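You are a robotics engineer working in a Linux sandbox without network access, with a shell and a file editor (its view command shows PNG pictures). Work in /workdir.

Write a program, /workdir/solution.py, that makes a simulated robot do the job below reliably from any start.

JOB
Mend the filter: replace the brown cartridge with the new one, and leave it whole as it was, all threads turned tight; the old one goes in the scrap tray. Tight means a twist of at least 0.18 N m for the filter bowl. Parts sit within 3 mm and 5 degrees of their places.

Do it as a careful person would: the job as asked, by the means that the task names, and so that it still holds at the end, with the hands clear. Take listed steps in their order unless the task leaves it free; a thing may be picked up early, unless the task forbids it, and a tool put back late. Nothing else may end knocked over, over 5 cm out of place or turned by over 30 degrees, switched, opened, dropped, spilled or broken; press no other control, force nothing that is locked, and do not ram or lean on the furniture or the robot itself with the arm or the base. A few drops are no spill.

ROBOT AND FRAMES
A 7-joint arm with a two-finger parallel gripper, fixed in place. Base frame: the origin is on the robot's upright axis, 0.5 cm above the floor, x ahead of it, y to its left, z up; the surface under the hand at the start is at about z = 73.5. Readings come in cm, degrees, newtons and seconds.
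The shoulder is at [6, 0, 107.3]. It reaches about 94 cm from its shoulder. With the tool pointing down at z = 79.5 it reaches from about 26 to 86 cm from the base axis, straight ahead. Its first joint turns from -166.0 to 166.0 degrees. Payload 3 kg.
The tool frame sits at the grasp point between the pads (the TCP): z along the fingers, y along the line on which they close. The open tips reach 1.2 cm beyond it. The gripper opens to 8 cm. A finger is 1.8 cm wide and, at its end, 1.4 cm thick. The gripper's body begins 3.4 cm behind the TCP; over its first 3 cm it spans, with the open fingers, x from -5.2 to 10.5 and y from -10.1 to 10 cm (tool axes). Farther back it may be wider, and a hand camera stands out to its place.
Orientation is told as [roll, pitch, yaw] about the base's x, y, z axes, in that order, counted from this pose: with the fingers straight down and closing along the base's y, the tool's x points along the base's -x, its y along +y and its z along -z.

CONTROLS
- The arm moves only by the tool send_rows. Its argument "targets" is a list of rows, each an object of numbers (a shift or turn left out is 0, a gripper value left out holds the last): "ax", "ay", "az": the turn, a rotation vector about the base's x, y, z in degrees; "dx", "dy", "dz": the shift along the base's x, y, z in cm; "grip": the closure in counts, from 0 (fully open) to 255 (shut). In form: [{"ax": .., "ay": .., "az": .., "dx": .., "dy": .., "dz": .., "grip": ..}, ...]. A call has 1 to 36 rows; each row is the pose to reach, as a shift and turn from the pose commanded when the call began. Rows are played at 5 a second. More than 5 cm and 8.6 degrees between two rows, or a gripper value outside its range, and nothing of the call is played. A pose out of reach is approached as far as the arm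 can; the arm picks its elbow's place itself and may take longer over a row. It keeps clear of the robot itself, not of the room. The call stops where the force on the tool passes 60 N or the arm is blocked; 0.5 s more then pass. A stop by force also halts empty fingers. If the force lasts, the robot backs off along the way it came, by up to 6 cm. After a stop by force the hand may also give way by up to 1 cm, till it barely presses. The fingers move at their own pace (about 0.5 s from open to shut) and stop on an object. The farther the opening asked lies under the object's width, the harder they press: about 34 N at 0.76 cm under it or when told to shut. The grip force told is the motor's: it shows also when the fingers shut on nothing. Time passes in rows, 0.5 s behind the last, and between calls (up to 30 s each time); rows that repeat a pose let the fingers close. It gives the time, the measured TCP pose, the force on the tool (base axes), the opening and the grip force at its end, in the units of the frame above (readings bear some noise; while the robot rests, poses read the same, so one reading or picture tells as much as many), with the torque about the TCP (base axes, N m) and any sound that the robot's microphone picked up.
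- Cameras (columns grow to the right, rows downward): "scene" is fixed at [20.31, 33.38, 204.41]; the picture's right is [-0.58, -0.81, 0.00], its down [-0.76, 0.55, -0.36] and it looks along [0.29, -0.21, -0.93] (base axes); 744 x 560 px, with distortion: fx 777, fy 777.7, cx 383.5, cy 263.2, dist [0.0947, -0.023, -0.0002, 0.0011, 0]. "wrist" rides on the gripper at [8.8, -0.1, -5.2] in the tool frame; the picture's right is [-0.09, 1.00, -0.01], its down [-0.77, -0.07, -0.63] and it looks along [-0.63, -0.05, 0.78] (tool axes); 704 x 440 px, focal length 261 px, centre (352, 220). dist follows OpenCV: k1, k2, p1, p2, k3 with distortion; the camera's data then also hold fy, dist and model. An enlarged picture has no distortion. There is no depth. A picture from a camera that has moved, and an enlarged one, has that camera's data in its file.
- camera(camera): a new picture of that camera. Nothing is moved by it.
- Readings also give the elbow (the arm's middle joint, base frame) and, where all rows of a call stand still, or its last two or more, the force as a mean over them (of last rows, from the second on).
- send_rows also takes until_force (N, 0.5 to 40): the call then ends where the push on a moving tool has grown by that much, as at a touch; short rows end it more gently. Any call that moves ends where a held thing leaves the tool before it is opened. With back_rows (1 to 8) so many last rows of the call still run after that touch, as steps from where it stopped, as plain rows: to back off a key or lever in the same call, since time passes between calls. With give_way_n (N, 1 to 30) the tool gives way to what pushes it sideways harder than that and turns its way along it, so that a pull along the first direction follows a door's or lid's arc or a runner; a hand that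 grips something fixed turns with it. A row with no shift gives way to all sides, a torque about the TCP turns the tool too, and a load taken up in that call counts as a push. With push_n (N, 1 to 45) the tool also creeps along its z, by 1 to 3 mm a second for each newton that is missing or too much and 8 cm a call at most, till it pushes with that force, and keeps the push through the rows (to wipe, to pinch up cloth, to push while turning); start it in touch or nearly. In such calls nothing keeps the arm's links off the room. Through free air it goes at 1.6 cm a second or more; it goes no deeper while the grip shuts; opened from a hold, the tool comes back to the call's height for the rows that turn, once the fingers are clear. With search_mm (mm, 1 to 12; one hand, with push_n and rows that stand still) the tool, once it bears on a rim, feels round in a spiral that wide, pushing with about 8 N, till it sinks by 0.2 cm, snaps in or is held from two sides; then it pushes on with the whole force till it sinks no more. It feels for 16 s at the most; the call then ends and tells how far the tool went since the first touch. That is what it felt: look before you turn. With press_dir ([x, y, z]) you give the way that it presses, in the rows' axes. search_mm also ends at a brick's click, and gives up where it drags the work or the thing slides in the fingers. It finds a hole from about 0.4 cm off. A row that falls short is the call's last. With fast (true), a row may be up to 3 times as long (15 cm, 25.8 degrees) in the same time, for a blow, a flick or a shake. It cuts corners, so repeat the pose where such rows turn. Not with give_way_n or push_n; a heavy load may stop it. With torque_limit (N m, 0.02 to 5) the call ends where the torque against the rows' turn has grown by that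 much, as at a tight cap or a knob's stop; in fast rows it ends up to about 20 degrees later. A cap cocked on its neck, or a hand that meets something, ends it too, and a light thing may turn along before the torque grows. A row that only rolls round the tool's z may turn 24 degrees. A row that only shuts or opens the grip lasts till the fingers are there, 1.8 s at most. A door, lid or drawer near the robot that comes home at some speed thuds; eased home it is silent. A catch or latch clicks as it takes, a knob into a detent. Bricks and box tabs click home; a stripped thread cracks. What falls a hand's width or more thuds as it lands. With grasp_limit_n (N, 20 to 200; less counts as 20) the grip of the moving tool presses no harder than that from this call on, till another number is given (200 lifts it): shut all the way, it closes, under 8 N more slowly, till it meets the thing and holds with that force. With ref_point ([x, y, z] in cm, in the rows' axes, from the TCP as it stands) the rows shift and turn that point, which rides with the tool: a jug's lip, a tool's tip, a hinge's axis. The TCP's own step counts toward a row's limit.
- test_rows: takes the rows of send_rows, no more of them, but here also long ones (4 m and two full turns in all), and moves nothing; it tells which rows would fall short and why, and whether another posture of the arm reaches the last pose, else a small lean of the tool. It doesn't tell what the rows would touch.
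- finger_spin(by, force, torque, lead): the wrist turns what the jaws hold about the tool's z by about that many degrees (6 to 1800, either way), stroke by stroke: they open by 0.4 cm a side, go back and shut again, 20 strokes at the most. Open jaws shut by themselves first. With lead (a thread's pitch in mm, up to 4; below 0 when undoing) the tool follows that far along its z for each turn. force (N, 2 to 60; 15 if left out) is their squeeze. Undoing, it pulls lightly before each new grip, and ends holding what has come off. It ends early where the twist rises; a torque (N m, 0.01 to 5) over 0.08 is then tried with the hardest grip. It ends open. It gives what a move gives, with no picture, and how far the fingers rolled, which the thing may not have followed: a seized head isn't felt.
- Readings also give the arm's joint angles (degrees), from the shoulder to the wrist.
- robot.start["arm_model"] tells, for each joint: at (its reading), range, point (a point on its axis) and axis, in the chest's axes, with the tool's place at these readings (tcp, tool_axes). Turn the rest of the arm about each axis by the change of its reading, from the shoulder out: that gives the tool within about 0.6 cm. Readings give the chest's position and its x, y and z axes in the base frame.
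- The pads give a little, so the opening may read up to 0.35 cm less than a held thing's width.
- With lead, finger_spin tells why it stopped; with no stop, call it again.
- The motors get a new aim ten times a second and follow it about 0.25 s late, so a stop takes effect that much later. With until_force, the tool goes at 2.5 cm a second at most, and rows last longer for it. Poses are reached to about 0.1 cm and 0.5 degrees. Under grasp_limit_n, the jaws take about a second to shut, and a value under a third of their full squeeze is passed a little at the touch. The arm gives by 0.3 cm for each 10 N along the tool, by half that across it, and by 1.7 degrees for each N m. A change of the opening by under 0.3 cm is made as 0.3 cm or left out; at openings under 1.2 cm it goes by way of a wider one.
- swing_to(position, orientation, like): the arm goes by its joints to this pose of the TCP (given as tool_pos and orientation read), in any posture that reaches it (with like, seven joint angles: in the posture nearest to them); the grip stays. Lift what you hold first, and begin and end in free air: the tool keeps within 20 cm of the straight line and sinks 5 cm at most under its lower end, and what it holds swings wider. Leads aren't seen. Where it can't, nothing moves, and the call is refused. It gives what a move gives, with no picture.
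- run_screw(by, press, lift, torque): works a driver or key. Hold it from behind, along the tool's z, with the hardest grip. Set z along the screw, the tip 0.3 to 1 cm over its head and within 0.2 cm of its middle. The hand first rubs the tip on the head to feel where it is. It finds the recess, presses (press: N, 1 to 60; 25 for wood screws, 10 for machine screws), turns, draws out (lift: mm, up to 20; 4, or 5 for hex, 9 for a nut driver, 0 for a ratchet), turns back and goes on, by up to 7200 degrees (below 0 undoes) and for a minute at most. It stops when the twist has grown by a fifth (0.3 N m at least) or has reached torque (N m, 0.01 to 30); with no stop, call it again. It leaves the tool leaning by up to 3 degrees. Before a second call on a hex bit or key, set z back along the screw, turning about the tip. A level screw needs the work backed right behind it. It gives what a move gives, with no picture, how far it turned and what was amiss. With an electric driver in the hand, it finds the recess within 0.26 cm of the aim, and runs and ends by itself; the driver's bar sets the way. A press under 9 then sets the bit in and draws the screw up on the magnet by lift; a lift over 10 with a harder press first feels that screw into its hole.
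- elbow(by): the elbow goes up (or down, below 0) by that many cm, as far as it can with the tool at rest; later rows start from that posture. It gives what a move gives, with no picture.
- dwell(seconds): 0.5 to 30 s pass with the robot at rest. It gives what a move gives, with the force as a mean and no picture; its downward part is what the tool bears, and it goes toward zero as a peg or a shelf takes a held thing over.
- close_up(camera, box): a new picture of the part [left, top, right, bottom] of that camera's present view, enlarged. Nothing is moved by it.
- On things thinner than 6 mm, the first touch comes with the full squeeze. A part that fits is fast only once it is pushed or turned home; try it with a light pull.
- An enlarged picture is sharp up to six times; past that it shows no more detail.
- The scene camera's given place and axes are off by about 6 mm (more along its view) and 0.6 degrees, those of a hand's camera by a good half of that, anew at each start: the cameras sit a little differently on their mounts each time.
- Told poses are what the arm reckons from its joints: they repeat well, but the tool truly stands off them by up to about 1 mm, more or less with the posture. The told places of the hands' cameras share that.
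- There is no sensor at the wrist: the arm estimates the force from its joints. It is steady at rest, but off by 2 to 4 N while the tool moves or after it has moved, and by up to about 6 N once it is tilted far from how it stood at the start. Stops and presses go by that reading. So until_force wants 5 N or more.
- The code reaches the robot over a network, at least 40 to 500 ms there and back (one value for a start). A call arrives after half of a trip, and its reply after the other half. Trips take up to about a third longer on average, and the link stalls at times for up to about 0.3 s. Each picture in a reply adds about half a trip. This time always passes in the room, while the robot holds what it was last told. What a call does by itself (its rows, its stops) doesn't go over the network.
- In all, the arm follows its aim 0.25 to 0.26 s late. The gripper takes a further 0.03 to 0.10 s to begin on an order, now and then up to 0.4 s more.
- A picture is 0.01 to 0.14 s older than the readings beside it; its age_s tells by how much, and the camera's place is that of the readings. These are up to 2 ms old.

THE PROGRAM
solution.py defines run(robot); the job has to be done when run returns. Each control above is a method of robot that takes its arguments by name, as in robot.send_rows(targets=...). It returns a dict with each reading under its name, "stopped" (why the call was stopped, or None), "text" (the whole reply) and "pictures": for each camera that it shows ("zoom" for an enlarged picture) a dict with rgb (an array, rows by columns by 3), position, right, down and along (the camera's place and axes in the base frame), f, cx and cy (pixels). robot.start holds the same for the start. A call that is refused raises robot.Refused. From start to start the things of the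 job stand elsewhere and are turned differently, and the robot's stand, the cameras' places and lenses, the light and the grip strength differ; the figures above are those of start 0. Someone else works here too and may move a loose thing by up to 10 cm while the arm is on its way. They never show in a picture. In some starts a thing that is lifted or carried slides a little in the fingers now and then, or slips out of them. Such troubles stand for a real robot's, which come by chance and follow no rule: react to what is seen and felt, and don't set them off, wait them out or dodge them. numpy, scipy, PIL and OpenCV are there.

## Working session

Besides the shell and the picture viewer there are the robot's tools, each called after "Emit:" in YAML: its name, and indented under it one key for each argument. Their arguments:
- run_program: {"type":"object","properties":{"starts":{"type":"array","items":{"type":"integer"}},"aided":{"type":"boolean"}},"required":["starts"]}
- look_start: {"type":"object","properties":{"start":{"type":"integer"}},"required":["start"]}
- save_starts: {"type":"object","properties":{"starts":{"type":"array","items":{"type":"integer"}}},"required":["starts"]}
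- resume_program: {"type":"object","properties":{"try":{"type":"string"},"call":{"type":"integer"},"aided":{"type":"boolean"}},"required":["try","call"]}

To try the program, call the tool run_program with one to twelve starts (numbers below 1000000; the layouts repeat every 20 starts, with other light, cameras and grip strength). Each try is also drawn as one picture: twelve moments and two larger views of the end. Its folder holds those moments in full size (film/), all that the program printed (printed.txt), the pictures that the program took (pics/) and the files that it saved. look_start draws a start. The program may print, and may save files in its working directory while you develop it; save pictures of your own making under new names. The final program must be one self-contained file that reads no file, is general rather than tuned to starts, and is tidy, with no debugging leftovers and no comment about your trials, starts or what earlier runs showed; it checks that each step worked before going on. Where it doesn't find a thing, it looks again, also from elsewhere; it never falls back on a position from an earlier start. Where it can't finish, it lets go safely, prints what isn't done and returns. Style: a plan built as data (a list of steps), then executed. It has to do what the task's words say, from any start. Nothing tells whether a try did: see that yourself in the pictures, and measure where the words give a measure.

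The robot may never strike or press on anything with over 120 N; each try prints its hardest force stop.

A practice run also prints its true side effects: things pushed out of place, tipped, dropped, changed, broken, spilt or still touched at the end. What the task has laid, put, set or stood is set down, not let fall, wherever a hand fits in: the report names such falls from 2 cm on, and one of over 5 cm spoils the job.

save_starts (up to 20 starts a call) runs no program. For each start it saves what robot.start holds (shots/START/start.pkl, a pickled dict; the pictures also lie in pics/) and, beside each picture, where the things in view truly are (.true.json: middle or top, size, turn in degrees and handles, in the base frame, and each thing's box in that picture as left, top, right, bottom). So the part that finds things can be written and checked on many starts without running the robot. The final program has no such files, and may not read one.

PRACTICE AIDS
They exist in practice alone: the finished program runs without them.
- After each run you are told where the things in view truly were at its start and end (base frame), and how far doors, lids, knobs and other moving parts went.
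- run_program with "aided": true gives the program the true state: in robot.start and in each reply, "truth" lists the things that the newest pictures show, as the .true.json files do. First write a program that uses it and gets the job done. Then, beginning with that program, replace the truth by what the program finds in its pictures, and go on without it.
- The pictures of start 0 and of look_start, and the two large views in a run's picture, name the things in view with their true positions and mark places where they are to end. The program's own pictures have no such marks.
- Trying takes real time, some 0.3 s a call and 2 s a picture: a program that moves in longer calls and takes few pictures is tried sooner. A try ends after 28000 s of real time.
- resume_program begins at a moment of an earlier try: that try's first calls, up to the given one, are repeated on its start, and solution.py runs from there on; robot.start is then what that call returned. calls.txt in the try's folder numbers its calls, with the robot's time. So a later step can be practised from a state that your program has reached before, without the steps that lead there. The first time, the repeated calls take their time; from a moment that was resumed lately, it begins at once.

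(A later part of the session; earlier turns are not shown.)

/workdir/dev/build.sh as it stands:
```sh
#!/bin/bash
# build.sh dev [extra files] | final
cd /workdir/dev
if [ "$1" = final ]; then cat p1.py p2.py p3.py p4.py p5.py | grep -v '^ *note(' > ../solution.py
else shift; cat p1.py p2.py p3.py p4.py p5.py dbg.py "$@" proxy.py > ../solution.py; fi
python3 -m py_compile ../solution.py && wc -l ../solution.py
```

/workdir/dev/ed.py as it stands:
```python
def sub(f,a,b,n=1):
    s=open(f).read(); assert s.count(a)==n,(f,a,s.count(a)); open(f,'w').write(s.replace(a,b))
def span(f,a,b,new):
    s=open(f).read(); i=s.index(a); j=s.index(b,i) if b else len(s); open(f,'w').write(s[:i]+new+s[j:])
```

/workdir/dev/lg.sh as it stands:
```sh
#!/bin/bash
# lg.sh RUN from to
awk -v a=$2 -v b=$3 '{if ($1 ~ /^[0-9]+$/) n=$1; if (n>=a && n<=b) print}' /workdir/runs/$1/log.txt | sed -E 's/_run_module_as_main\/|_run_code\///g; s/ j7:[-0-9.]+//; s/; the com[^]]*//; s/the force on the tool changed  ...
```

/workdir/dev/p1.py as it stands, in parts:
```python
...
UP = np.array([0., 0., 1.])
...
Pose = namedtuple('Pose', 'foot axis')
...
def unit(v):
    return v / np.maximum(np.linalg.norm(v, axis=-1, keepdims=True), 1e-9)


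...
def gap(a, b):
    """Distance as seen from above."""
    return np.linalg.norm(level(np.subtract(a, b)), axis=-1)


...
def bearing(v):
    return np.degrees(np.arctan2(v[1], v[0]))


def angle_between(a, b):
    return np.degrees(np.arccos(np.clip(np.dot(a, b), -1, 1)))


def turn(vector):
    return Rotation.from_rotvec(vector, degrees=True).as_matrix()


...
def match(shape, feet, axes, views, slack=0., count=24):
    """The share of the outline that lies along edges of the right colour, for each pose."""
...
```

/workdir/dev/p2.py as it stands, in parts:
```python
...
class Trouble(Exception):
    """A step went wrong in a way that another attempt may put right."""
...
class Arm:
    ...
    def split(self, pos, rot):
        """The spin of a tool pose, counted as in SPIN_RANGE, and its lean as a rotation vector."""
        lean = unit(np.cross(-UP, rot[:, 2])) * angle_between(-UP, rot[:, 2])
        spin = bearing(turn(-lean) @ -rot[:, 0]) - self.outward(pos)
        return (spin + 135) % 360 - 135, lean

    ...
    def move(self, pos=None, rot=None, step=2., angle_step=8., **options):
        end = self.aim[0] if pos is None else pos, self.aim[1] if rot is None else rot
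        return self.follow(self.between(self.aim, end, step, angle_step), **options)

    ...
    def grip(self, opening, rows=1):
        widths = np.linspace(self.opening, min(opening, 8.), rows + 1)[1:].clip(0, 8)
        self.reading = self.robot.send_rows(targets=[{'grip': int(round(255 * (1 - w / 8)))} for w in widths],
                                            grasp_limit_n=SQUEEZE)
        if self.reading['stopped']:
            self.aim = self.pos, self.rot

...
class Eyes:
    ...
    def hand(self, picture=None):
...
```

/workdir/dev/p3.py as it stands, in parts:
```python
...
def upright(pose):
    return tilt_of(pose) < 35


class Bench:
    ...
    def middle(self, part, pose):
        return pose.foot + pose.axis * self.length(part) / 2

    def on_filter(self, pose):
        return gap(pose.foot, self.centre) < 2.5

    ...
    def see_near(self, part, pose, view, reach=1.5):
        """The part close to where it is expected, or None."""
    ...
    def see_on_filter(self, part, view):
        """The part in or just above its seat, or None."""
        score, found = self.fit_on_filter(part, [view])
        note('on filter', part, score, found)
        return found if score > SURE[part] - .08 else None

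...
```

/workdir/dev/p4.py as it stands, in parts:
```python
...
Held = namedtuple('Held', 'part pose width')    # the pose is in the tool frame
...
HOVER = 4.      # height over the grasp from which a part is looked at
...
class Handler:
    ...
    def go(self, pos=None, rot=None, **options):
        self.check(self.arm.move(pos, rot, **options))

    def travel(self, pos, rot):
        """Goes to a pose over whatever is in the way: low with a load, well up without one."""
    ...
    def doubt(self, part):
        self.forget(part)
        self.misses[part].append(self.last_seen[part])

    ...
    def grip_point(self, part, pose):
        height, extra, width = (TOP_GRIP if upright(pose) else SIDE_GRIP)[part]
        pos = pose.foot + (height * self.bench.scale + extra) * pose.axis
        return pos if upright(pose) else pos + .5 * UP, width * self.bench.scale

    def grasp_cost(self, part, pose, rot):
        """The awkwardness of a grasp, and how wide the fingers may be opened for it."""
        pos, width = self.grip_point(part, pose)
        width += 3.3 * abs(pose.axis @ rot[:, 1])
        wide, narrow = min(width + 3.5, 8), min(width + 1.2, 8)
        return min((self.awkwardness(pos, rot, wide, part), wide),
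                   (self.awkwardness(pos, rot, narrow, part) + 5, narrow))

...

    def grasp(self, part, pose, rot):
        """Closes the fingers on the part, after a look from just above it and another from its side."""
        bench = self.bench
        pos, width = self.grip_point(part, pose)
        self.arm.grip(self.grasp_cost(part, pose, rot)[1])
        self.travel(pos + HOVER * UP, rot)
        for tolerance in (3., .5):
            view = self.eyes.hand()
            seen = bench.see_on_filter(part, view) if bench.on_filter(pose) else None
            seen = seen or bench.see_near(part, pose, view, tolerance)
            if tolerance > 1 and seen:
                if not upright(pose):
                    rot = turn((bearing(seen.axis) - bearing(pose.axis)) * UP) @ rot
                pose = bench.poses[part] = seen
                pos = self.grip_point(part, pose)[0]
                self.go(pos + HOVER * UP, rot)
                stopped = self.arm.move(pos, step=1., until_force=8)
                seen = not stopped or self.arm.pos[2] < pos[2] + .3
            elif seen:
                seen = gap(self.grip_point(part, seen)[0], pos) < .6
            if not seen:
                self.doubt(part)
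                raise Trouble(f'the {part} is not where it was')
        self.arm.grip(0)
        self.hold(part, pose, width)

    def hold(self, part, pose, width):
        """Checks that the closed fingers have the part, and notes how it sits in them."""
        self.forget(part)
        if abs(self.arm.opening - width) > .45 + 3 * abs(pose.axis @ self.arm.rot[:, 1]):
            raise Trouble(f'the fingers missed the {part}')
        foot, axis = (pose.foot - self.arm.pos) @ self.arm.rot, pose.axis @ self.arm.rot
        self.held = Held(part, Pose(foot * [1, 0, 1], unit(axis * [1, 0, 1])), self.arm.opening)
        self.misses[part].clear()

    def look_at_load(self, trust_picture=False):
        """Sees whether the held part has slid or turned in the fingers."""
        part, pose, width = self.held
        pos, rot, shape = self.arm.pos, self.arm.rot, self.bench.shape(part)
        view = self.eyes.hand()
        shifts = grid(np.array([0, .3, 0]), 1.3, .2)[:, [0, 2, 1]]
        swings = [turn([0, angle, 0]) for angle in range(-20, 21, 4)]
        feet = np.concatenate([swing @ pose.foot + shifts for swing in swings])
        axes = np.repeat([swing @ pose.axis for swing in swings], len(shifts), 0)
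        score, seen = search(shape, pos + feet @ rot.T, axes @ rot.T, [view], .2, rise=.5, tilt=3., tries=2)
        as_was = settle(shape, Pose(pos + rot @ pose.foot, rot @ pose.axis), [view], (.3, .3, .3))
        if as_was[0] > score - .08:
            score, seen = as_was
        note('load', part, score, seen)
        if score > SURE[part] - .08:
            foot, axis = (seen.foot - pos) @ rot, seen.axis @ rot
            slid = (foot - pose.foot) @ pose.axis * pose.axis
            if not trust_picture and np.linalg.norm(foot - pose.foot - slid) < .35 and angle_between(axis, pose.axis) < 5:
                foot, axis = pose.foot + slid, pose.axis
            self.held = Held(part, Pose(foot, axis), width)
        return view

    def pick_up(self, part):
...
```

```bash
cd /workdir && dev/lg.sh 020_start6 138 200
```

```text
138 install/fit_load/travel  n=13 t235.6 [75.66,27.33,85.69] [0.1,0.1,-8.2] F[0.6,1.9,-1.0] Tz0.08 w3.6 g32.0 | N[75.7,27.3,83.6] t0 y-13
139 fit_load/look_at_load/hand wrist | 
# load N 0.72 P([75.73, 27.3, 80.11] t0.2 b-34) err [0.04,-0.01,-0.04] tt0
140 install/fit_load  n=1 t237.0 [75.67,27.32,85.69] [0.0,0.1,-8.1] F[0.5,2.0,-0.9] Tz0.07 w3.6 g31.8 | 
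141 fit_load/lower/rise  until=7 n=11 t240.1 [75.75,27.32,82.88] [0.1,0.0,-8.5] F[-0.4,1.6,0.2] Tz0.07 w3.6 g32.5 ['stopped in row 11: touch; the co'] | N[75.8,27.3,80.8] t0 y-13
142 fit_load/lower/rise  until=12 n=2 t241.2 [75.77,27.33,82.88] [0.1,0.0,-8.5] F[-5.7,-0.6,9.7] Tz0.04 w3.6 g31.8 | 
143 fit_load/let_go/grip  grasp=30 n=2 t243.5 [75.77,27.33,82.88] [0.1,0.0,-8.5] F[-0.1,1.1,0.8] Tz0.1 w4.39 g0.1 | 
144 fit_load/let_go/rise  n=1 t244.5 [75.68,27.26,82.66] [0.1,0.0,-8.5] F[0.7,2.3,1.2] Tz0.16 w4.39 g0.1 | 
145 fit_load/let_go/grip  grasp=30 n=3 t246.4 [75.69,27.27,82.67] [0.1,0.0,-8.5] F[0.7,2.3,1.2] Tz0.16 w7.11 g0.1 | 
146 install/fit_load/let_go  n=1 t247.6 [75.69,27.28,84.07] [0.1,0.0,-8.5] F[-0.2,1.6,-0.7] Tz0.12 w7.11 g0.1 | 
147 install/fit_load  n=2 t248.7 [75.7,27.28,86.58] [0.1,0.0,-8.5] F[1.6,2.8,-1.8] Tz0.14 w7.11 g0.0 | 
148 install/fit_load/hand wrist | 
# on filter N 0.78 P([75.71, 27.34, 77.42] t0.0 b0) err [-0.09,0.04,0.07] tt0
149 pick_up/grasp/grip  grasp=30 n=1 t250.7 [75.71,27.27,86.56] [0.1,0.0,-8.5] F[1.9,2.4,-1.4] Tz0.16 w4.69 g0.1 | 
150 pick_up/grasp/travel  n=25 t256.6 [70.98,16.0,80.22] [-0.2,-16.0,113.9] F[0.3,1.0,1.7] Tz0.05 w4.69 g0.0 | 
151 pick_up/grasp/hand wrist | 
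# near C 0.84 P([70.96, 16.05, 73.72] t0.0 b0) err [-0.04,0.05,0.07] tt0
152 install/pick_up/grasp  n=1 t258.2 [70.9,16.04,80.13] [-0.2,-16.0,113.9] F[-1.1,1.7,0.5] Tz-0.02 w4.69 g0.1 | 
153 install/pick_up/grasp  until=8 n=4 t260.6 [70.83,16.05,76.1] [-0.2,-16.0,113.9] F[-0.8,0.3,1.2] Tz0.1 w4.69 g0.1 | 
154 pick_up/grasp/hand wrist | 
# near C 0.72 P([70.99, 16.0, 73.72] t0.0 b0) err [-0.01,0.0,0.07] tt0
155 pick_up/grasp/grip  grasp=30 n=1 t262.7 [70.83,16.05,76.13] [-0.2,-16.0,113.9] F[-0.9,0.3,1.1] Tz0.1 w1.16 g31.8 | C[70.9,16.0,74.8] t0 y-81
156 fit_load/lift_off/rise  until=20 grasp=30 n=2 t264.1 [70.88,16.02,77.6] [-0.2,-16.0,113.9] F[-0.4,-0.4,-0.2] Tz0.07 w1.16 g32.2 | C[70.9,16.0,76.3] t0 y-81
157 fit_load/look_at_load/hand wrist | 
# load C 0.54 P([70.84, 16.38, 74.93] t0.2 b-156) err [-0.06,0.38,-0.22] tt0
158 install/fit_load/travel  n=20 t269.5 [75.32,27.3,87.92] [-0.1,-16.1,21.4] F[-0.8,2.7,-0.2] Tz0.1 w1.16 g31.6 | C[75.2,27.3,86.6] t0 y-174
159 fit_load/look_at_load/hand wrist | C[75.3,27.3,86.6] t0 y-174
# load C 0.56 P([75.84, 27.36, 85.15] t0.1 b157) err [0.54,0.06,-0.3] tt0
160 install/fit_load  n=1 t270.9 [75.32,27.29,88.03] [-0.1,-16.1,21.5] F[0.6,1.3,0.2] Tz0.11 w1.16 g32.6 | C[75.3,27.3,86.8] t0 y-174
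161 fit_load/lower/rise  until=7 n=8 t273.2 [75.37,27.3,86.72] [-0.1,-16.1,21.5] F[1.6,2.6,1.4] Tz0.04 w1.16 g31.7 ['stopped in row 7: touch] | C[75.3,27.3,85.5] t0 y-174
162 fit_load/lower/rise  until=12 n=2 t274.3 [75.36,27.28,86.71] [-0.2,-16.5,21.4] F[-0.3,0.6,7.1] Tz0.0 w1.16 g31.8 | N[75.8,27.4,80.8] t0 y-13 C[75.3,27.2,85.4] t1 y-174
163 fit_load/let_go/grip  grasp=30 n=2 t276.5 [75.36,27.28,86.7] [-0.1,-16.4,21.4] F[1.5,1.6,1.3] Tz-0.01 w1.97 g0.0 | N[75.8,27.3,80.8] t0 y-13 C[75.2,27.2,85.1] t17 y-173
164 fit_load/let_go/rise  n=1 t277.6 [75.33,27.28,86.47] [-0.1,-16.4,21.4] F[0.5,0.4,0.7] Tz-0.01 w1.97 g0.0 | 
165 fit_load/let_go/grip  grasp=30 n=3 t279.2 [75.33,27.29,86.5] [-0.4,-16.0,21.5] F[1.3,-0.2,0.1] Tz0.0 w4.66 g0.1 | 
166 install/fit_load/let_go  n=1 t280.2 [75.3,27.28,87.83] [-0.5,-15.9,21.5] F[-0.6,1.6,-0.2] Tz-0.08 w4.66 g0.0 | 
167 install/fit_load  n=2 t281.5 [75.28,27.28,90.51] [-0.4,-16.0,21.5] F[1.1,2.1,-2.8] Tz-0.14 w4.66 g0.0 | 
168 install/fit_load/hand wrist | 
# on filter C 0.84 P([75.49, 27.3, 83.96] t14.8 b-156) err [0.02,-0.02,-0.03] tt17
169 make_safe/grip  grasp=30 n=1 t283.2 [75.29,27.28,90.5] [-0.4,-16.0,21.5] F[1.0,2.1,-3.1] Tz-0.13 w6.15 g0.0 | 
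170 make_safe/rise  until=15 n=2 t285.5 [75.26,27.21,94.46] [-0.4,-16.0,21.5] F[0.4,2.6,-2.1] Tz-0.2 w6.15 g0.0 | 
171 pick_up/grasp/grip  grasp=30 n=1 t287.0 [75.25,27.25,94.46] [-0.4,-16.0,21.5] F[0.2,2.4,-1.5] Tz-0.2 w4.66 g0.0 | 
172 pick_up/grasp/travel  n=5 t288.7 [74.82,27.03,90.27] [0.4,1.1,21.4] F[1.6,1.3,-0.8] Tz0.16 w4.66 g0.0 | 
173 pick_up/grasp/hand wrist | 
# on filter C 0.6 P([75.46, 27.29, 84.18] t0.0 b0) err [0.26,0.09,0.23] tt17
174 install/pick_up/grasp  n=1 t290.2 [75.35,27.27,90.55] [0.4,1.1,21.4] F[-0.3,0.0,1.8] Tz0.21 w4.66 g0.1 | 
175 install/pick_up/grasp  until=8 n=4 t292.6 [75.37,27.27,86.6] [0.4,1.0,21.4] F[2.4,1.3,1.6] Tz-0.19 w4.66 g0.1 | 
176 pick_up/grasp/hand wrist | 
# on filter C 0.33 P([75.63, 27.3, 83.96] t0.0 b0) err [0.43,0.1,0.01] tt17
# near C 0.37 P([74.97, 27.13, 84.12] t0.0 b0) err [-0.23,-0.07,0.17] tt17
177 make_safe/grip  grasp=30 n=1 t294.3 [75.36,27.3,86.64] [0.7,1.2,21.4] F[-0.5,2.0,-0.6] Tz-0.22 w6.15 g0.0 | 
178 make_safe/rise  until=15 n=2 t296.8 [75.37,27.26,90.58] [0.7,1.2,21.4] F[-0.1,1.0,0.8] Tz-0.18 w6.15 g0.1 | 
179 install/locate/travel  n=14 t300.4 [58.33,24.73,103.81] [0.0,-0.1,25.0] F[0.1,2.3,-0.6] Tz0.09 w6.15 g0.0 | 
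180 install/locate/hand wrist | 
181 install/locate/travel  n=6 t302.8 [61.18,17.5,103.79] [0.2,-0.1,17.6] F[1.5,2.7,-1.2] Tz0.22 w6.15 g0.1 | 
182 install/locate/hand wrist | 
# anywhere C [0.72,0.17] P([75.69, 27.38, 83.75] t15.2 b-162) err [0.2,0.09,-0.24] tt17
183 pick_up/grasp/grip  grasp=30 n=1 t304.8 [61.17,17.53,103.79] [0.1,-0.1,17.6] F[1.5,2.7,-1.1] Tz0.22 w4.66 g0.1 | 
184 pick_up/grasp/travel  n=15 t308.6 [75.0,27.17,90.05] [-1.3,1.0,20.8] F[-1.7,1.7,0.5] Tz0.09 w4.66 g0.2 | 
185 pick_up/grasp/hand wrist | 
# on filter C 0.62 P([75.45, 27.25, 84.19] t0.0 b0) err [0.25,0.05,0.24] tt17
186 install/pick_up/grasp  n=1 t310.1 [75.35,27.23,90.6] [-1.3,0.9,20.8] F[-0.4,2.2,-1.6] Tz0.09 w4.66 g0.0 | 
187 install/pick_up/grasp  until=8 n=4 t312.5 [75.36,27.23,86.65] [-1.3,0.9,20.8] F[0.5,1.4,1.6] Tz0.12 w4.66 g0.2 | 
188 pick_up/grasp/hand wrist | 
# on filter C 0.8 P([75.46, 27.22, 83.95] t11.5 b-168) err [0.03,-0.03,-0.03] tt17
189 pick_up/grasp/grip  grasp=30 n=1 t314.3 [75.36,27.24,86.63] [-1.3,0.9,21.4] F[0.8,1.2,2.4] Tz0.11 w1.16 g31.6 | 
190 fit_load/lift_off/rise  until=20 grasp=30 n=2 t315.7 [75.33,27.22,88.11] [-1.3,0.9,21.4] F[0.9,2.7,-0.7] Tz0.02 w1.16 g31.6 | C[75.2,27.1,86.6] t17 y-173
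191 fit_load/look_at_load/hand wrist | 
# load C 0.74 P([75.5, 27.27, 85.44] t16.4 b-146) err [0.03,-0.01,-0.05] tt17
192 install/fit_load/travel  n=10 t319.0 [75.77,27.86,87.86] [-5.0,16.9,63.7] F[0.8,1.5,0.3] Tz0.13 w1.16 g32.4 | C[75.6,27.2,86.5] t4 y-129
193 fit_load/look_at_load/hand wrist | C[75.6,27.3,86.5] t4 y-129
# load C 0.79 P([75.71, 27.26, 85.29] t3.0 b-172) err [0.05,-0.05,-0.07] tt4
194 install/fit_load  n=1 t320.5 [75.76,27.88,87.9] [-5.0,16.9,63.7] F[0.7,1.6,0.3] Tz0.12 w1.16 g31.9 | 
195 fit_load/lower/rise  until=7 n=8 t323.1 [75.81,27.83,86.24] [-4.9,16.9,63.7] F[2.5,1.6,0.4] Tz-0.11 w1.16 g32.3 ['stopped in row 8: touch] | C[75.7,27.3,84.8] t4 y-129
196 fit_load/lower/rise  until=12 n=2 t324.3 [75.79,27.91,86.21] [-4.9,16.9,63.8] F[-0.1,1.8,7.5] Tz-0.09 w1.16 g32.4 | N[75.8,27.4,80.9] t0 y-13 C[75.6,27.3,84.8] t3 y-129
197 fit_load/let_go/grip  grasp=30 n=2 t326.6 [75.77,27.91,86.21] [-4.9,16.9,63.7] F[0.6,3.3,0.0] Tz-0.11 w1.97 g0.1 | N[75.8,27.3,80.8] t0 y-13 C[75.7,27.3,84.7] t0 y-129
198 fit_load/let_go/rise  n=1 t327.6 [75.72,27.86,86.08] [-4.9,16.8,63.7] F[1.7,3.8,1.0] Tz-0.19 w1.97 g0.0 | 
199 fit_load/let_go/grip  grasp=30 n=3 t329.6 [75.68,27.84,86.07] [-4.8,16.9,63.7] F[0.5,2.3,-1.6] Tz-0.17 w4.69 g0.1 | C[75.8,27.3,84.7] t0 y-129
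200 install/fit_load/let_go  n=1 t330.6 [75.73,27.87,87.35] [-4.8,16.9,63.8] F[1.2,2.8,-1.0] Tz-0.08 w4.69 g0.0 | 
```

```bash
cd /workdir && cat > dev/loadstat.py <<'E'
import re,glob,sys,numpy as np
rows={}
for f in sorted(sum((glob.glob(f'runs/{n}_*/log.txt') for n in sys.argv[2:]),[])):
    for l in open(f):
        m=re.match(r'# '+sys.argv[1]+r' (.*?) ([-0-9.]+) P\(.* err \[(.*?)\]',l)
        if m: rows.setdefault(m[1],[]).append((float(m[2]),*map(float,m[3].split(',')),f[5:-8]))
for k,v in rows.items():
    s=np.array([r[0] for r in v]); e=np.array([np.hypot(r[1],r[2]) for r in v])
    print(k,len(v),'score pct',np.percentile(s,[0,5,25,50,90]).round(2),'err pct',np.percentile(e,[50,90,97,100]).round(2))
    for r in v:
        if np.hypot(r[1],r[2])>.25: print('   ',r)
E
python3 dev/loadstat.py load 016 017 018 019 020
```

```text
filter bowl 152 score pct [0.29 0.39 0.48 0.53 0.61] err pct [ 0.08  0.21  0.41 19.12]
    (0.39, 0.02, -0.3, 0.39, '016_start0')
    (0.29, -0.4, 0.24, -0.08, '017_start11')
    (0.3, 0.25, -0.3, 0.14, '017_start15')
    (0.39, 0.04, 0.26, -0.25, '017_start7')
    (0.52, 0.36, -0.23, 0.05, '017_start7')
    (0.4, 0.03, -0.27, 0.51, '018_start0')
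    (0.32, -0.44, 0.22, -0.14, '018_start11')
    (0.63, 17.55, 7.6, 13.19, '019_start10')
    (0.47, 0.32, 0.28, 0.27, '019_start3')
cartridge cover 162 score pct [0.44 0.48 0.54 0.58 0.67] err pct [ 0.08  0.17  0.34 30.45]
    (0.67, 0.17, -0.29, -0.4, '017_start6')
    (0.5, 0.24, 0.16, -0.06, '018_start4')
    (0.76, 9.86, -27.39, 3.21, '019_start10')
    (0.62, 9.64, -28.88, 1.42, '019_start10')
    (0.55, 15.13, -10.1, 11.64, '019_start10')
    (0.81, -0.2, 0.16, 0.47, '020_start17')
    (0.58, 0.25, 0.04, -0.06, '020_start4')
    (0.54, -0.06, 0.38, -0.22, '020_start6')
    (0.56, 0.54, 0.06, -0.3, '020_start6')
brown cartridge 124 score pct [0.52 0.54 0.7  0.78 0.91] err pct [0.15 0.26 0.28 0.33]
    (0.82, 0.29, -0.03, -0.04, '018_start7')
    (0.82, 0.25, 0.08, -0.06, '018_start7')
    (0.89, 0.26, -0.11, -0.0, '018_start7')
    (0.89, 0.24, -0.12, -0.08, '018_start7')
    (0.89, 0.25, -0.06, -0.03, '018_start7')
    (0.9, 0.25, -0.07, -0.03, '018_start7')
    (0.91, 0.22, -0.14, -0.02, '018_start7')
    (0.92, 0.28, -0.1, -0.03, '018_start7')
    (0.91, 0.22, -0.13, -0.02, '018_start7')
    (0.92, 0.25, -0.08, -0.02, '018_start7')
    (0.91, 0.23, -0.16, -0.06, '018_start7')
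    (0.91, 0.28, -0.06, -0.07, '018_start7')
    (0.78, 0.26, -0.04, 0.07, '019_start7')
    (0.72, 0.31, 0.1, 0.05, '019_start7')
new cartridge 93 score pct [0.53 0.61 0.72 0.76 0.88] err pct [0.09 0.17 0.27 0.67]
    (0.69, 0.42, -0.38, -0.52, '017_start10')
    (0.57, 0.61, -0.27, -0.48, '017_start10')
    (0.69, 0.26, -0.11, -0.24, '018_start10')
    (0.73, 0.26, 0.03, 0.02, '019_start7')
```

```bash
cd /workdir/dev && cat > /tmp/e.py <<'E'
from ed import *
span('p4.py',"""            slid = (foot - pose.foot) @ pose.axis * pose.axis""","""            self.held = Held(part, Pose(foot, axis), width)""","""            sight = unit(self.bench.middle(part, seen) - view.eye) @ rot
            slid, depth = np.linalg.pinv(np.c_[pose.axis, sight]) @ (foot - pose.foot)
            if not trust_depth and abs(depth) < 1 and angle_between(axis, pose.axis) < 5:
                foot, axis = pose.foot + slid * pose.axis, pose.axis
""")
sub('p4.py','''    def look_at_load(self, trust_picture=False):
        """Sees whether the held part has slid or turned in the fingers."""
''','''    def look_at_load(self, trust_depth=False):
        """Sees whether the held part has slid or turned in the fingers.

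        One picture tells depth poorly, so a small shift is read as a slide along the part's axis.
        """
''')
sub('p4.py','''            self.held = Held(part, Pose(foot, axis), width)
        return view
''','''            self.held = Held(part, Pose(foot, axis), width)
''')
sub('p5.py','trust_picture','trust_depth')
span('p4.py','    def grasp(self, part, pose, rot):','    def hold(self','''    def see_again(self, part, pose, reach):
        view = self.eyes.hand()
        seen = self.bench.see_on_filter(part, view) if self.bench.on_filter(pose) else None
        return seen or self.bench.see_near(part, pose, view, reach)

    def confirm(self, part, is_there):
        if not is_there:
            self.doubt(part)
            raise Trouble(f'the {part} is not where it was')

    def grasp(self, part, pose, rot):
        """Closes the fingers on the part, after a look from just above it and, if it stands, from its side."""
        self.arm.grip(self.grasp_cost(part, pose, rot)[1])
        self.travel(self.grip_point(part, pose)[0] + HOVER * UP, rot)
        seen = self.see_again(part, pose, 3.)
        self.confirm(part, seen)
        if not upright(pose):
            rot = turn((bearing(seen.axis) - bearing(pose.axis)) * UP) @ rot
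        pose = self.bench.poses[part] = seen
        pos, width = self.grip_point(part, pose)
        self.go(pos + HOVER * UP, rot)
        stopped = self.arm.move(pos, step=1., until_force=8)
        self.confirm(part, not stopped or self.arm.pos[2] < pos[2] + .3)
        if upright(pose):
            seen = self.see_again(part, pose, .5)
            self.confirm(part, seen and gap(self.grip_point(part, seen)[0], pos) < .6)
        self.arm.grip(0)
        self.hold(part, pose, width)

''')
E
PYTHONPATH=. python3 /tmp/e.py && ./build.sh dev && cat summ.py dbg.py
```

```text
1508 ../solution.py
# summ.py RUNPREFIX : end state, troubles and loud events of logged runs
import sys,glob,re,ast,numpy as np
for d in sorted(glob.glob(f'/workdir/runs/{sys.argv[1]}*'),key=lambda d:int(d.split('start')[-1])):
    L=open(d+'/log.txt').read().split('\n'); first={}; last={}
    for l in L:
        if l.startswith('#'): continue
        for m in re.finditer(r'([BCONTL])(\[[-\d.,]+\]) t(\d+) y(-?\d+)',l.split('|')[-1]):
            v=np.array(ast.literal_eval(m[2])+[int(m[3])]); first.setdefault(m[1],v); last[m[1]]=v
    t=[float(x) for x in re.findall(r' t(\d+\.\d) ','\n'.join(L))]
    e=lambda a,b: (np.round(last[a]-first[b],1)+0).tolist() if a in last and b in first else None
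    print(d.split('/')[-1],'t',t[-1] if t else 0,'calls',len(t),'B',e('B','B'),'C',e('C','C'),'N',e('N','O'),'T',e('T','T'),[l[2:] for l in L if l.startswith('# twist')][-1:])
    for l in open(d+'/printed.txt').read().strip().split('\n'):
        if 'is mended' not in l: print('    ',l[:170])
    for l in L:
        if re.search('heard|passed its limit|out of reach|left the tool|blocked',l): print('    !',' '.join(l.split()[:2]),re.findall(r"\['.*",l)[0][:150] if "['" in l else l[:150])

KEEP_TRUTH=False
def instrument():
    plain=note
    def fmt(a):
        if isinstance(a,Pose): return 'P(%s t%.1f b%d)'%(np.round(a.foot,2).tolist(),tilt_of(a),bearing(a.axis))
        if isinstance(a,(float,np.floating,list,np.ndarray)): return str(np.round(np.array(a,float),2).tolist()).replace(' ','')
        return str(a)
    def n(*a):
        ex=''
        if len(a)>3 and isinstance(a[1],str) and a[1] in TRUTH and isinstance(a[3],Pose):
            t=TRUTH[a[1]]; ex='err '+fmt(a[3].foot+a[3].axis*t['size'][2]/2-t['centre'])+' tt%s'%t['tilt']
        plain(*map(fmt,a),ex)
    globals()['note']=n
```

Emit:
run_program:
  starts: [20,21,22,23,24,25,26,27,28,29,30,31]
  aided: true

```text
start 20: the program ran to its end; ended at 414 s after 241 calls; force stops 0; side effects: none; picture: runs/021_start20/film.png
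truly, at the start (base frame, cm): new cartridge middle [70.5, -9.7, 77.0], turned -154.0 degrees; cartridge cover middle [64.8, 6.4, 84.6], turned -77.0 degrees; filter bowl middle [64.8, 6.4, 82.6], turned -77.0 degrees; brown cartridge middle [64.8, 6.4, 80.7], turned -77.0 degrees; scrap tray top [57.8, 31.0, 73.9], turned -89.0 degrees
truly, at the end (base frame, cm): new cartridge middle [64.8, 6.4, 80.7], turned -109.0 degrees; cartridge cover middle [64.8, 6.4, 84.6], turned -76.0 degrees; filter bowl middle [64.8, 6.4, 82.6], turned -154.0 degrees; brown cartridge middle [58.1, 31.3, 77.4], turned -87.0 degrees; scrap tray top [57.8, 31.0, 73.9], turned -89.0 degrees; scrap tray middle [57.8, 31.0, 75.2], turned -89.0 degrees
The filter is mended.

start 21: the program ran to its end; ended at 434 s after 251 calls; force stops 0; side effects: none; picture: runs/021_start21/film.png
truly, at the start (base frame, cm): new cartridge middle [49.5, -44.3, 78.1], turned -69.0 degrees; cartridge cover middle [58.4, -24.1, 86.2], turned -104.0 degrees; filter bowl middle [58.4, -24.1, 84.2], turned -104.0 degrees; brown cartridge middle [58.4, -24.1, 82.1], turned -104.0 degrees; scrap tray top [61.7, 0.4, 74.8], turned -117.0 degrees
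truly, at the end (base frame, cm): new cartridge middle [58.4, -24.1, 82.1], turned -63.0 degrees; cartridge cover middle [58.5, -24.2, 86.2], turned -96.0 degrees; filter bowl middle [58.4, -24.1, 84.2], turned -57.0 degrees; brown cartridge middle [62.1, 0.6, 78.5], turned -69.0 degrees; scrap tray top [61.8, 0.5, 74.8], turned -117.0 degrees; scrap tray middle [61.8, 0.5, 76.2], turned -117.0 degrees
The filter is mended.

start 22: the program ran to its end; ended at 382 s after 243 calls; force stops 0; side effects: none; picture: runs/021_start22/film.png
truly, at the start (base frame, cm): new cartridge middle [67.5, 19.5, 78.2], turned -11.0 degrees; cartridge cover middle [60.3, 43.8, 85.8], turned -50.0 degrees; filter bowl middle [60.3, 43.8, 83.9], turned -50.0 degrees; brown cartridge middle [60.3, 43.8, 81.9], turned -50.0 degrees; scrap tray top [43.0, 61.1, 75.1], turned -59.0 degrees; scrap tray middle [43.0, 61.1, 76.5], turned -59.0 degrees
truly, at the end (base frame, cm): new cartridge middle [60.4, 43.7, 81.9], turned 39.0 degrees; cartridge cover middle [60.3, 43.7, 85.8], turned -50.0 degrees; filter bowl middle [60.3, 43.8, 83.9], turned -112.0 degrees; brown cartridge middle [43.1, 61.6, 78.6], turned -49.0 degrees; scrap tray top [43.0, 61.1, 75.1], turned -59.0 degrees; scrap tray middle [43.0, 61.1, 76.5], turned -59.0 degrees; leaflet middle [77.5, 59.2, 87.0], turned -51.0 degrees
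The filter is mended.

start 23: the program ran to its end; ended at 436 s after 242 calls; force stops 0; side effects: none; picture: runs/021_start23/film.png
truly, at the start (base frame, cm): new cartridge middle [82.5, 7.2, 77.9], turned -119.0 degrees; cartridge cover middle [74.5, 24.0, 86.7], turned -55.0 degrees; filter bowl middle [74.5, 24.0, 84.4], turned -55.0 degrees; brown cartridge middle [74.5, 24.0, 82.2], turned -55.0 degrees; scrap tray top [62.8, 42.9, 74.3], turned -39.0 degrees
truly, at the end (base frame, cm): new cartridge middle [74.4, 24.0, 82.2], turned -75.0 degrees; cartridge cover middle [74.5, 24.0, 86.7], turned -56.0 degrees; filter bowl middle [74.5, 24.0, 84.4], turned -98.0 degrees; brown cartridge middle [63.0, 42.9, 78.3], turned -58.0 degrees; scrap tray top [62.9, 43.0, 74.3], turned -39.0 degrees; scrap tray middle [62.9, 43.0, 75.6], turned -39.0 degrees; leaflet middle [94.3, 33.4, 87.1], turned -59.0 degrees
The filter is mended.

start 24: the program ran to its end; ended at 418 s after 254 calls; force stops 0; side effects: none; picture: runs/021_start24/film.png
truly, at the start (base frame, cm): new cartridge middle [74.0, 31.4, 77.7], turned 158.0 degrees; cartridge cover middle [62.8, 30.8, 86.0], turned -58.0 degrees; filter bowl middle [62.8, 30.8, 83.8], turned -58.0 degrees; brown cartridge middle [62.8, 30.8, 81.7], turned -58.0 degrees; scrap tray top [51.8, 51.1, 74.3], turned -56.0 degrees
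truly, at the end (base frame, cm): new cartridge middle [62.8, 30.8, 81.7], turned 177.0 degrees; cartridge cover middle [62.8, 30.8, 86.0], turned -50.0 degrees; filter bowl middle [62.8, 30.8, 83.8], turned 23.0 degrees; brown cartridge middle [52.0, 51.5, 78.1], turned -33.0 degrees; scrap tray top [51.8, 51.1, 74.3], turned -56.0 degrees; scrap tray middle [51.8, 51.1, 75.7], turned -56.0 degrees
Trying to put the cover back on: the cartridge cover slipped out of the fingers.
The filter is mended.

start 25: the program ran to its end; ended at 441 s after 243 calls; force stops 0; side effects: none; picture: runs/021_start25/film.png
truly, at the start (base frame, cm): new cartridge middle [78.7, 23.2, 77.1], turned -103.0 degrees; cartridge cover middle [60.6, 36.7, 85.3], turned -41.0 degrees; filter bowl middle [60.6, 36.7, 83.2], turned -41.0 degrees; brown cartridge middle [60.6, 36.7, 81.1], turned -41.0 degrees; scrap tray top [40.0, 53.1, 73.8], turned -27.0 degrees; scrap tray middle [40.0, 53.1, 75.2], turned -27.0 degrees
truly, at the end (base frame, cm): new cartridge middle [60.6, 36.8, 81.1], turned -57.0 degrees; cartridge cover middle [60.6, 36.8, 85.3], turned -41.0 degrees; filter bowl middle [60.6, 36.7, 83.2], turned -55.0 degrees; brown cartridge middle [40.1, 53.4, 77.5], turned -48.0 degrees; scrap tray top [40.0, 53.1, 73.8], turned -27.0 degrees; scrap tray middle [40.0, 53.1, 75.2], turned -27.0 degrees
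The filter is mended.

start 26: the program ran to its end; ended at 466 s after 285 calls; force stops 0; side effects: none; picture: runs/021_start26/film.png
truly, at the start (base frame, cm): new cartridge middle [77.7, 6.2, 77.1], turned 1.0 degrees; cartridge cover middle [75.8, 27.3, 84.7], turned -54.0 degrees; filter bowl middle [75.8, 27.3, 82.8], turned -54.0 degrees; brown cartridge middle [75.8, 27.3, 80.8], turned -54.0 degrees; scrap tray top [60.6, 45.0, 74.1], turned -55.0 degrees
truly, at the end (base frame, cm): new cartridge middle [75.8, 27.3, 80.8], turned -15.0 degrees; cartridge cover middle [75.8, 27.3, 84.7], turned -54.0 degrees; filter bowl middle [75.8, 27.3, 82.8], turned 4.0 degrees; brown cartridge middle [60.8, 45.1, 77.5], turned -17.0 degrees; scrap tray top [60.6, 45.0, 74.1], turned -55.0 degrees; scrap tray middle [60.6, 45.0, 75.4], turned -55.0 degrees
Trying to put the new cartridge in: the new cartridge is not where it was.
Trying to put the bowl back on: the filter bowl slipped out of the fingers.
The filter is mended.

start 27: the program ran to its end; ended at 359 s after 236 calls; force stops 0; side effects: none; picture: runs/021_start27/film.png
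truly, at the start (base frame, cm): new cartridge middle [74.3, -1.3, 78.1], turned -101.0 degrees; cartridge cover middle [62.6, -3.6, 85.9], turned -90.0 degrees; filter bowl middle [62.6, -3.6, 83.9], turned -90.0 degrees; brown cartridge middle [62.6, -3.6, 81.9], turned -90.0 degrees; scrap tray top [63.4, 21.7, 74.9], turned -109.0 degrees; scrap tray middle [63.4, 21.7, 76.3], turned -109.0 degrees
truly, at the end (base frame, cm): new cartridge middle [62.6, -3.7, 81.9], turned -135.0 degrees; cartridge cover middle [62.6, -3.6, 85.9], turned -90.0 degrees; filter bowl middle [62.6, -3.6, 83.9], turned -17.0 degrees; brown cartridge middle [63.7, 21.9, 78.5], turned -111.0 degrees; scrap tray top [63.4, 21.7, 74.9], turned -109.0 degrees; scrap tray middle [63.4, 21.7, 76.3], turned -109.0 degrees
The filter is mended.

start 28: the program ran to its end; ended at 349 s after 220 calls; force stops 0; side effects: none; picture: runs/021_start28/film.png
truly, at the start (base frame, cm): new cartridge middle [78.6, 26.2, 77.5], turned -41.0 degrees; cartridge cover middle [66.5, 39.4, 86.0], turned -46.0 degrees; filter bowl middle [66.5, 39.4, 83.8], turned -46.0 degrees; brown cartridge middle [66.5, 39.4, 81.6], turned -46.0 degrees; scrap tray top [49.0, 55.9, 74.0], turned -47.0 degrees
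truly, at the end (base frame, cm): new cartridge middle [66.5, 39.4, 81.6], turned -28.0 degrees; cartridge cover middle [66.5, 39.5, 86.0], turned -41.0 degrees; filter bowl middle [66.5, 39.4, 83.8], turned 27.0 degrees; brown cartridge middle [49.2, 56.2, 77.9], turned -11.0 degrees; scrap tray top [49.0, 55.9, 74.0], turned -47.0 degrees; scrap tray middle [49.0, 55.9, 75.3], turned -47.0 degrees
The filter is mended.

start 29: the program ran to its end; ended at 459 s after 237 calls; force stops 0; side effects: none; picture: runs/021_start29/film.png
truly, at the start (base frame, cm): new cartridge middle [59.8, 27.1, 77.5], turned 118.0 degrees; cartridge cover middle [53.2, 42.0, 85.6], turned -46.0 degrees; filter bowl middle [53.2, 42.0, 83.5], turned -46.0 degrees; brown cartridge middle [53.2, 42.0, 81.5], turned -46.0 degrees; scrap tray top [35.9, 57.3, 74.2], turned -41.0 degrees
truly, at the end (base frame, cm): new cartridge middle [53.2, 41.9, 81.5], turned 118.0 degrees; cartridge cover middle [53.2, 42.0, 85.6], turned -46.0 degrees; filter bowl middle [53.2, 42.0, 83.5], turned 16.0 degrees; brown cartridge middle [36.0, 57.7, 77.9], turned 9.0 degrees; scrap tray top [35.9, 57.3, 74.2], turned -41.0 degrees; scrap tray middle [35.9, 57.3, 75.6], turned -41.0 degrees
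The filter is mended.

start 30: the program ran to its end; ended at 429 s after 259 calls; force stops 0; side effects: none; picture: runs/021_start30/film.png
truly, at the start (base frame, cm): new cartridge middle [47.3, -48.2, 78.0], turned 79.0 degrees; cartridge cover middle [55.5, -30.3, 85.6], turned -101.0 degrees; filter bowl middle [55.5, -30.3, 83.6], turned -101.0 degrees; brown cartridge middle [55.5, -30.3, 81.7], turned -101.0 degrees; scrap tray top [61.0, -4.5, 74.9], turned -106.0 degrees
truly, at the end (base frame, cm): new cartridge middle [55.5, -30.3, 81.7], turned 97.0 degrees; cartridge cover middle [55.5, -30.3, 85.6], turned -107.0 degrees; filter bowl middle [55.5, -30.3, 83.6], turned -98.0 degrees; brown cartridge middle [61.4, -4.4, 78.4], turned -75.0 degrees; scrap tray top [61.0, -4.5, 74.9], turned -106.0 degrees; scrap tray middle [61.0, -4.5, 76.4], turned -106.0 degrees
The filter is mended.

start 31: the program ran to its end; ended at 388 s after 248 calls; force stops 0; side effects: none; picture: runs/021_start31/film.png
truly, at the start (base frame, cm): new cartridge middle [76.9, 25.5, 77.6], turned 123.0 degrees; cartridge cover middle [64.5, 37.2, 86.3], turned -45.0 degrees; filter bowl middle [64.5, 37.2, 84.0], turned -45.0 degrees; brown cartridge middle [64.5, 37.2, 81.8], turned -45.0 degrees; scrap tray top [45.2, 54.4, 74.0], turned -41.0 degrees
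truly, at the end (base frame, cm): new cartridge middle [64.6, 37.2, 81.8], turned 107.0 degrees; cartridge cover middle [64.6, 37.2, 86.3], turned -44.0 degrees; filter bowl middle [64.5, 37.2, 84.0], turned -4.0 degrees; brown cartridge middle [45.3, 54.6, 78.0], turned -23.0 degrees; scrap tray top [45.2, 54.4, 74.0], turned -41.0 degrees; scrap tray middle [45.2, 54.4, 75.3], turned -41.0 degrees
The filter is mended.
```

```bash
cd /workdir && python3 dev/summ.py 021 && python3 dev/loadstat.py load 021 && python3 dev/loadstat.py "on filter" 021 && python3 dev/loadstat.py "near" 021 | cut -c1-150 | grep pct; ls runs/021_start26 runs/021_start26/pics | head -30
```

```text
021_start20 t 414.2 calls 237 B [0.0, 0.0, 0.0, 0.0] C [0.0, 0.0, 0.0, 0.0] N [0.0, 0.0, 0.0, 0.0] T [0.0, 0.0, 0.0, 0.0] ['twist 0.81 0.23 ']
021_start21 t 434.0 calls 248 B [0.0, 0.0, 0.0, 0.0] C [0.1, -0.1, 0.0, 0.0] N [0.0, 0.0, 0.0, 0.0] T [0.1, 0.1, 0.0, 0.0] ['twist 0.91 -0.16 ']
021_start22 t 382.2 calls 240 B [0.0, 0.0, 0.0, 0.0] C [0.0, -0.1, 0.0, 0.0] N [0.1, -0.1, 0.0, 0.0] T [0.0, 0.0, 0.0, 0.0] ['twist 0.67 0.0 ']
021_start23 t 436.0 calls 238 B [0.0, 0.0, 0.0, 0.0] C [0.0, 0.0, 0.0, 0.0] N [-0.1, 0.0, 0.0, 0.0] T [0.1, 0.1, 0.0, 0.0] ['twist 1.12 0.15 ']
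021_start24 t 418.1 calls 249 B [0.0, 0.0, 0.0, 0.0] C [0.0, 0.0, 0.0, 0.0] N [0.0, 0.0, 0.0, 0.0] T [0.0, 0.0, 0.0, 0.0] ['twist 0.96 0.19 ']
     Trying to put the cover back on: the cartridge cover slipped out of the fingers.
    ! 157 install/fit_load/travel ['stopped in row 4: the held thing left the tool; the commanded pose is now the me'] | C[58.7,15.3,75.1] t0 y-62
021_start25 t 441.0 calls 239 B [0.0, 0.0, 0.0, 0.0] C [0.0, 0.1, 0.0, 0.0] N [0.0, 0.1, 0.0, 0.0] T [0.0, 0.0, 0.0, 0.0] ['twist 1.19 0.02 ']
021_start26 t 466.4 calls 281 B [0.0, 0.0, 0.0, 0.0] C [0.0, 0.0, 0.0, 0.0] N [0.0, 0.0, 0.0, 0.0] T [0.0, 0.0, 0.0, 0.0] ['twist 0.71 0.06 ']
     Trying to put the new cartridge in: the new cartridge is not where it was.
     Trying to put the bowl back on: the filter bowl slipped out of the fingers.
    ! 185 install/fit_load/travel ['stopped in row 8: the held thing left the tool; the commanded pose is now the me'] | B[71.4,12.6,76.8] t85 y14
021_start27 t 359.0 calls 232 B [0.0, 0.0, 0.0, 0.0] C [0.0, 0.0, 0.0, 0.0] N [0.0, -0.1, 0.0, 0.0] T [0.0, 0.0, 0.0, 0.0] ['twist 0.9 0.01 ']
021_start28 t 349.4 calls 216 B [0.0, 0.0, 0.0, 0.0] C [0.0, 0.1, 0.0, 0.0] N [0.0, 0.0, 0.0, 0.0] T [0.0, 0.0, 0.0, 0.0] ['twist 0.74 0.12 ']
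021_start29 t 458.4 calls 233 B [0.0, 0.0, 0.0, 0.0] C [0.0, 0.0, 0.0, 0.0] N [0.0, -0.1, 0.0, 0.0] T [0.0, 0.0, 0.0, 0.0] ['twist 0.73 -0.08 ']
021_start30 t 428.5 calls 255 B [0.0, 0.0, 0.0, 0.0] C [0.0, 0.0, 0.0, 0.0] N [0.0, 0.0, 0.0, 0.0] T [0.0, 0.0, 0.0, 0.0] ['twist 0.61 -0.32 ']
021_start31 t 388.3 calls 244 B [0.0, 0.0, 0.0, 0.0] C [0.1, 0.0, 0.0, 0.0] N [0.1, 0.0, 0.0, 0.0] T [0.0, 0.0, 0.0, 0.0] ['twist 1.28 0.01 ']
filter bowl 50 score pct [0.32 0.4  0.48 0.53 0.62] err pct [0.06 0.1  0.2  0.25]
    (0.56, 0.1, -0.23, 0.36, '021_start24')
cartridge cover 49 score pct [0.36 0.45 0.57 0.6  0.71] err pct [0.07 0.16 0.19 0.23]
brown cartridge 24 score pct [0.49 0.55 0.66 0.75 0.82] err pct [0.11 0.17 0.2  0.25]
    (0.71, 0.12, 0.22, -0.05, '021_start22')
new cartridge 24 score pct [0.52 0.6  0.71 0.76 0.84] err pct [0.08 0.11 0.17 0.22]
filter bowl 188 score pct [0.37 0.4  0.48 0.55 0.65] err pct [0.06 0.1  0.13 0.18]
cartridge cover 36 score pct [0.6  0.66 0.73 0.78 0.84] err pct [0.05 0.1  0.13 0.16]
brown cartridge 36 score pct [0.56 0.6  0.68 0.73 0.8 ] err pct [0.05 0.12 0.14 0.14]
new cartridge 12 score pct [0.64 0.67 0.71 0.73 0.8 ] err pct [0.06 0.12 0.13 0.13]
new cartridge 64 score pct [0.   0.   0.36 0.74 0.9 ] err pct [0.15 1.9  2.01 6.64]
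filter bowl 64 score pct [0.   0.   0.05 0.56 0.67] err pct [0.09 1.99 2.03 2.12]
cartridge cover 38 score pct [0.6  0.7  0.77 0.8  0.84] err pct [0.05 0.13 0.18 0.19]
brown cartridge 12 score pct [0.53 0.56 0.6  0.65 0.74] err pct [0.09 0.12 0.13 0.14]
runs/021_start26:
all.pkl
calls.txt
film
film.png
log.txt
pics
printed.txt
solution.py

runs/021_start26/pics:
000_scene.json
000_scene.png
000_wrist.json
000_wrist.png
001_scene.json
001_scene.png
005_wrist.json
005_wrist.png
007_wrist.json
007_wrist.png
010_wrist.json
010_wrist.png
012_wrist.json
012_wrist.png
015_wrist.json
015_wrist.png
024_wrist.json
024_wrist.png
033_wrist.json
```

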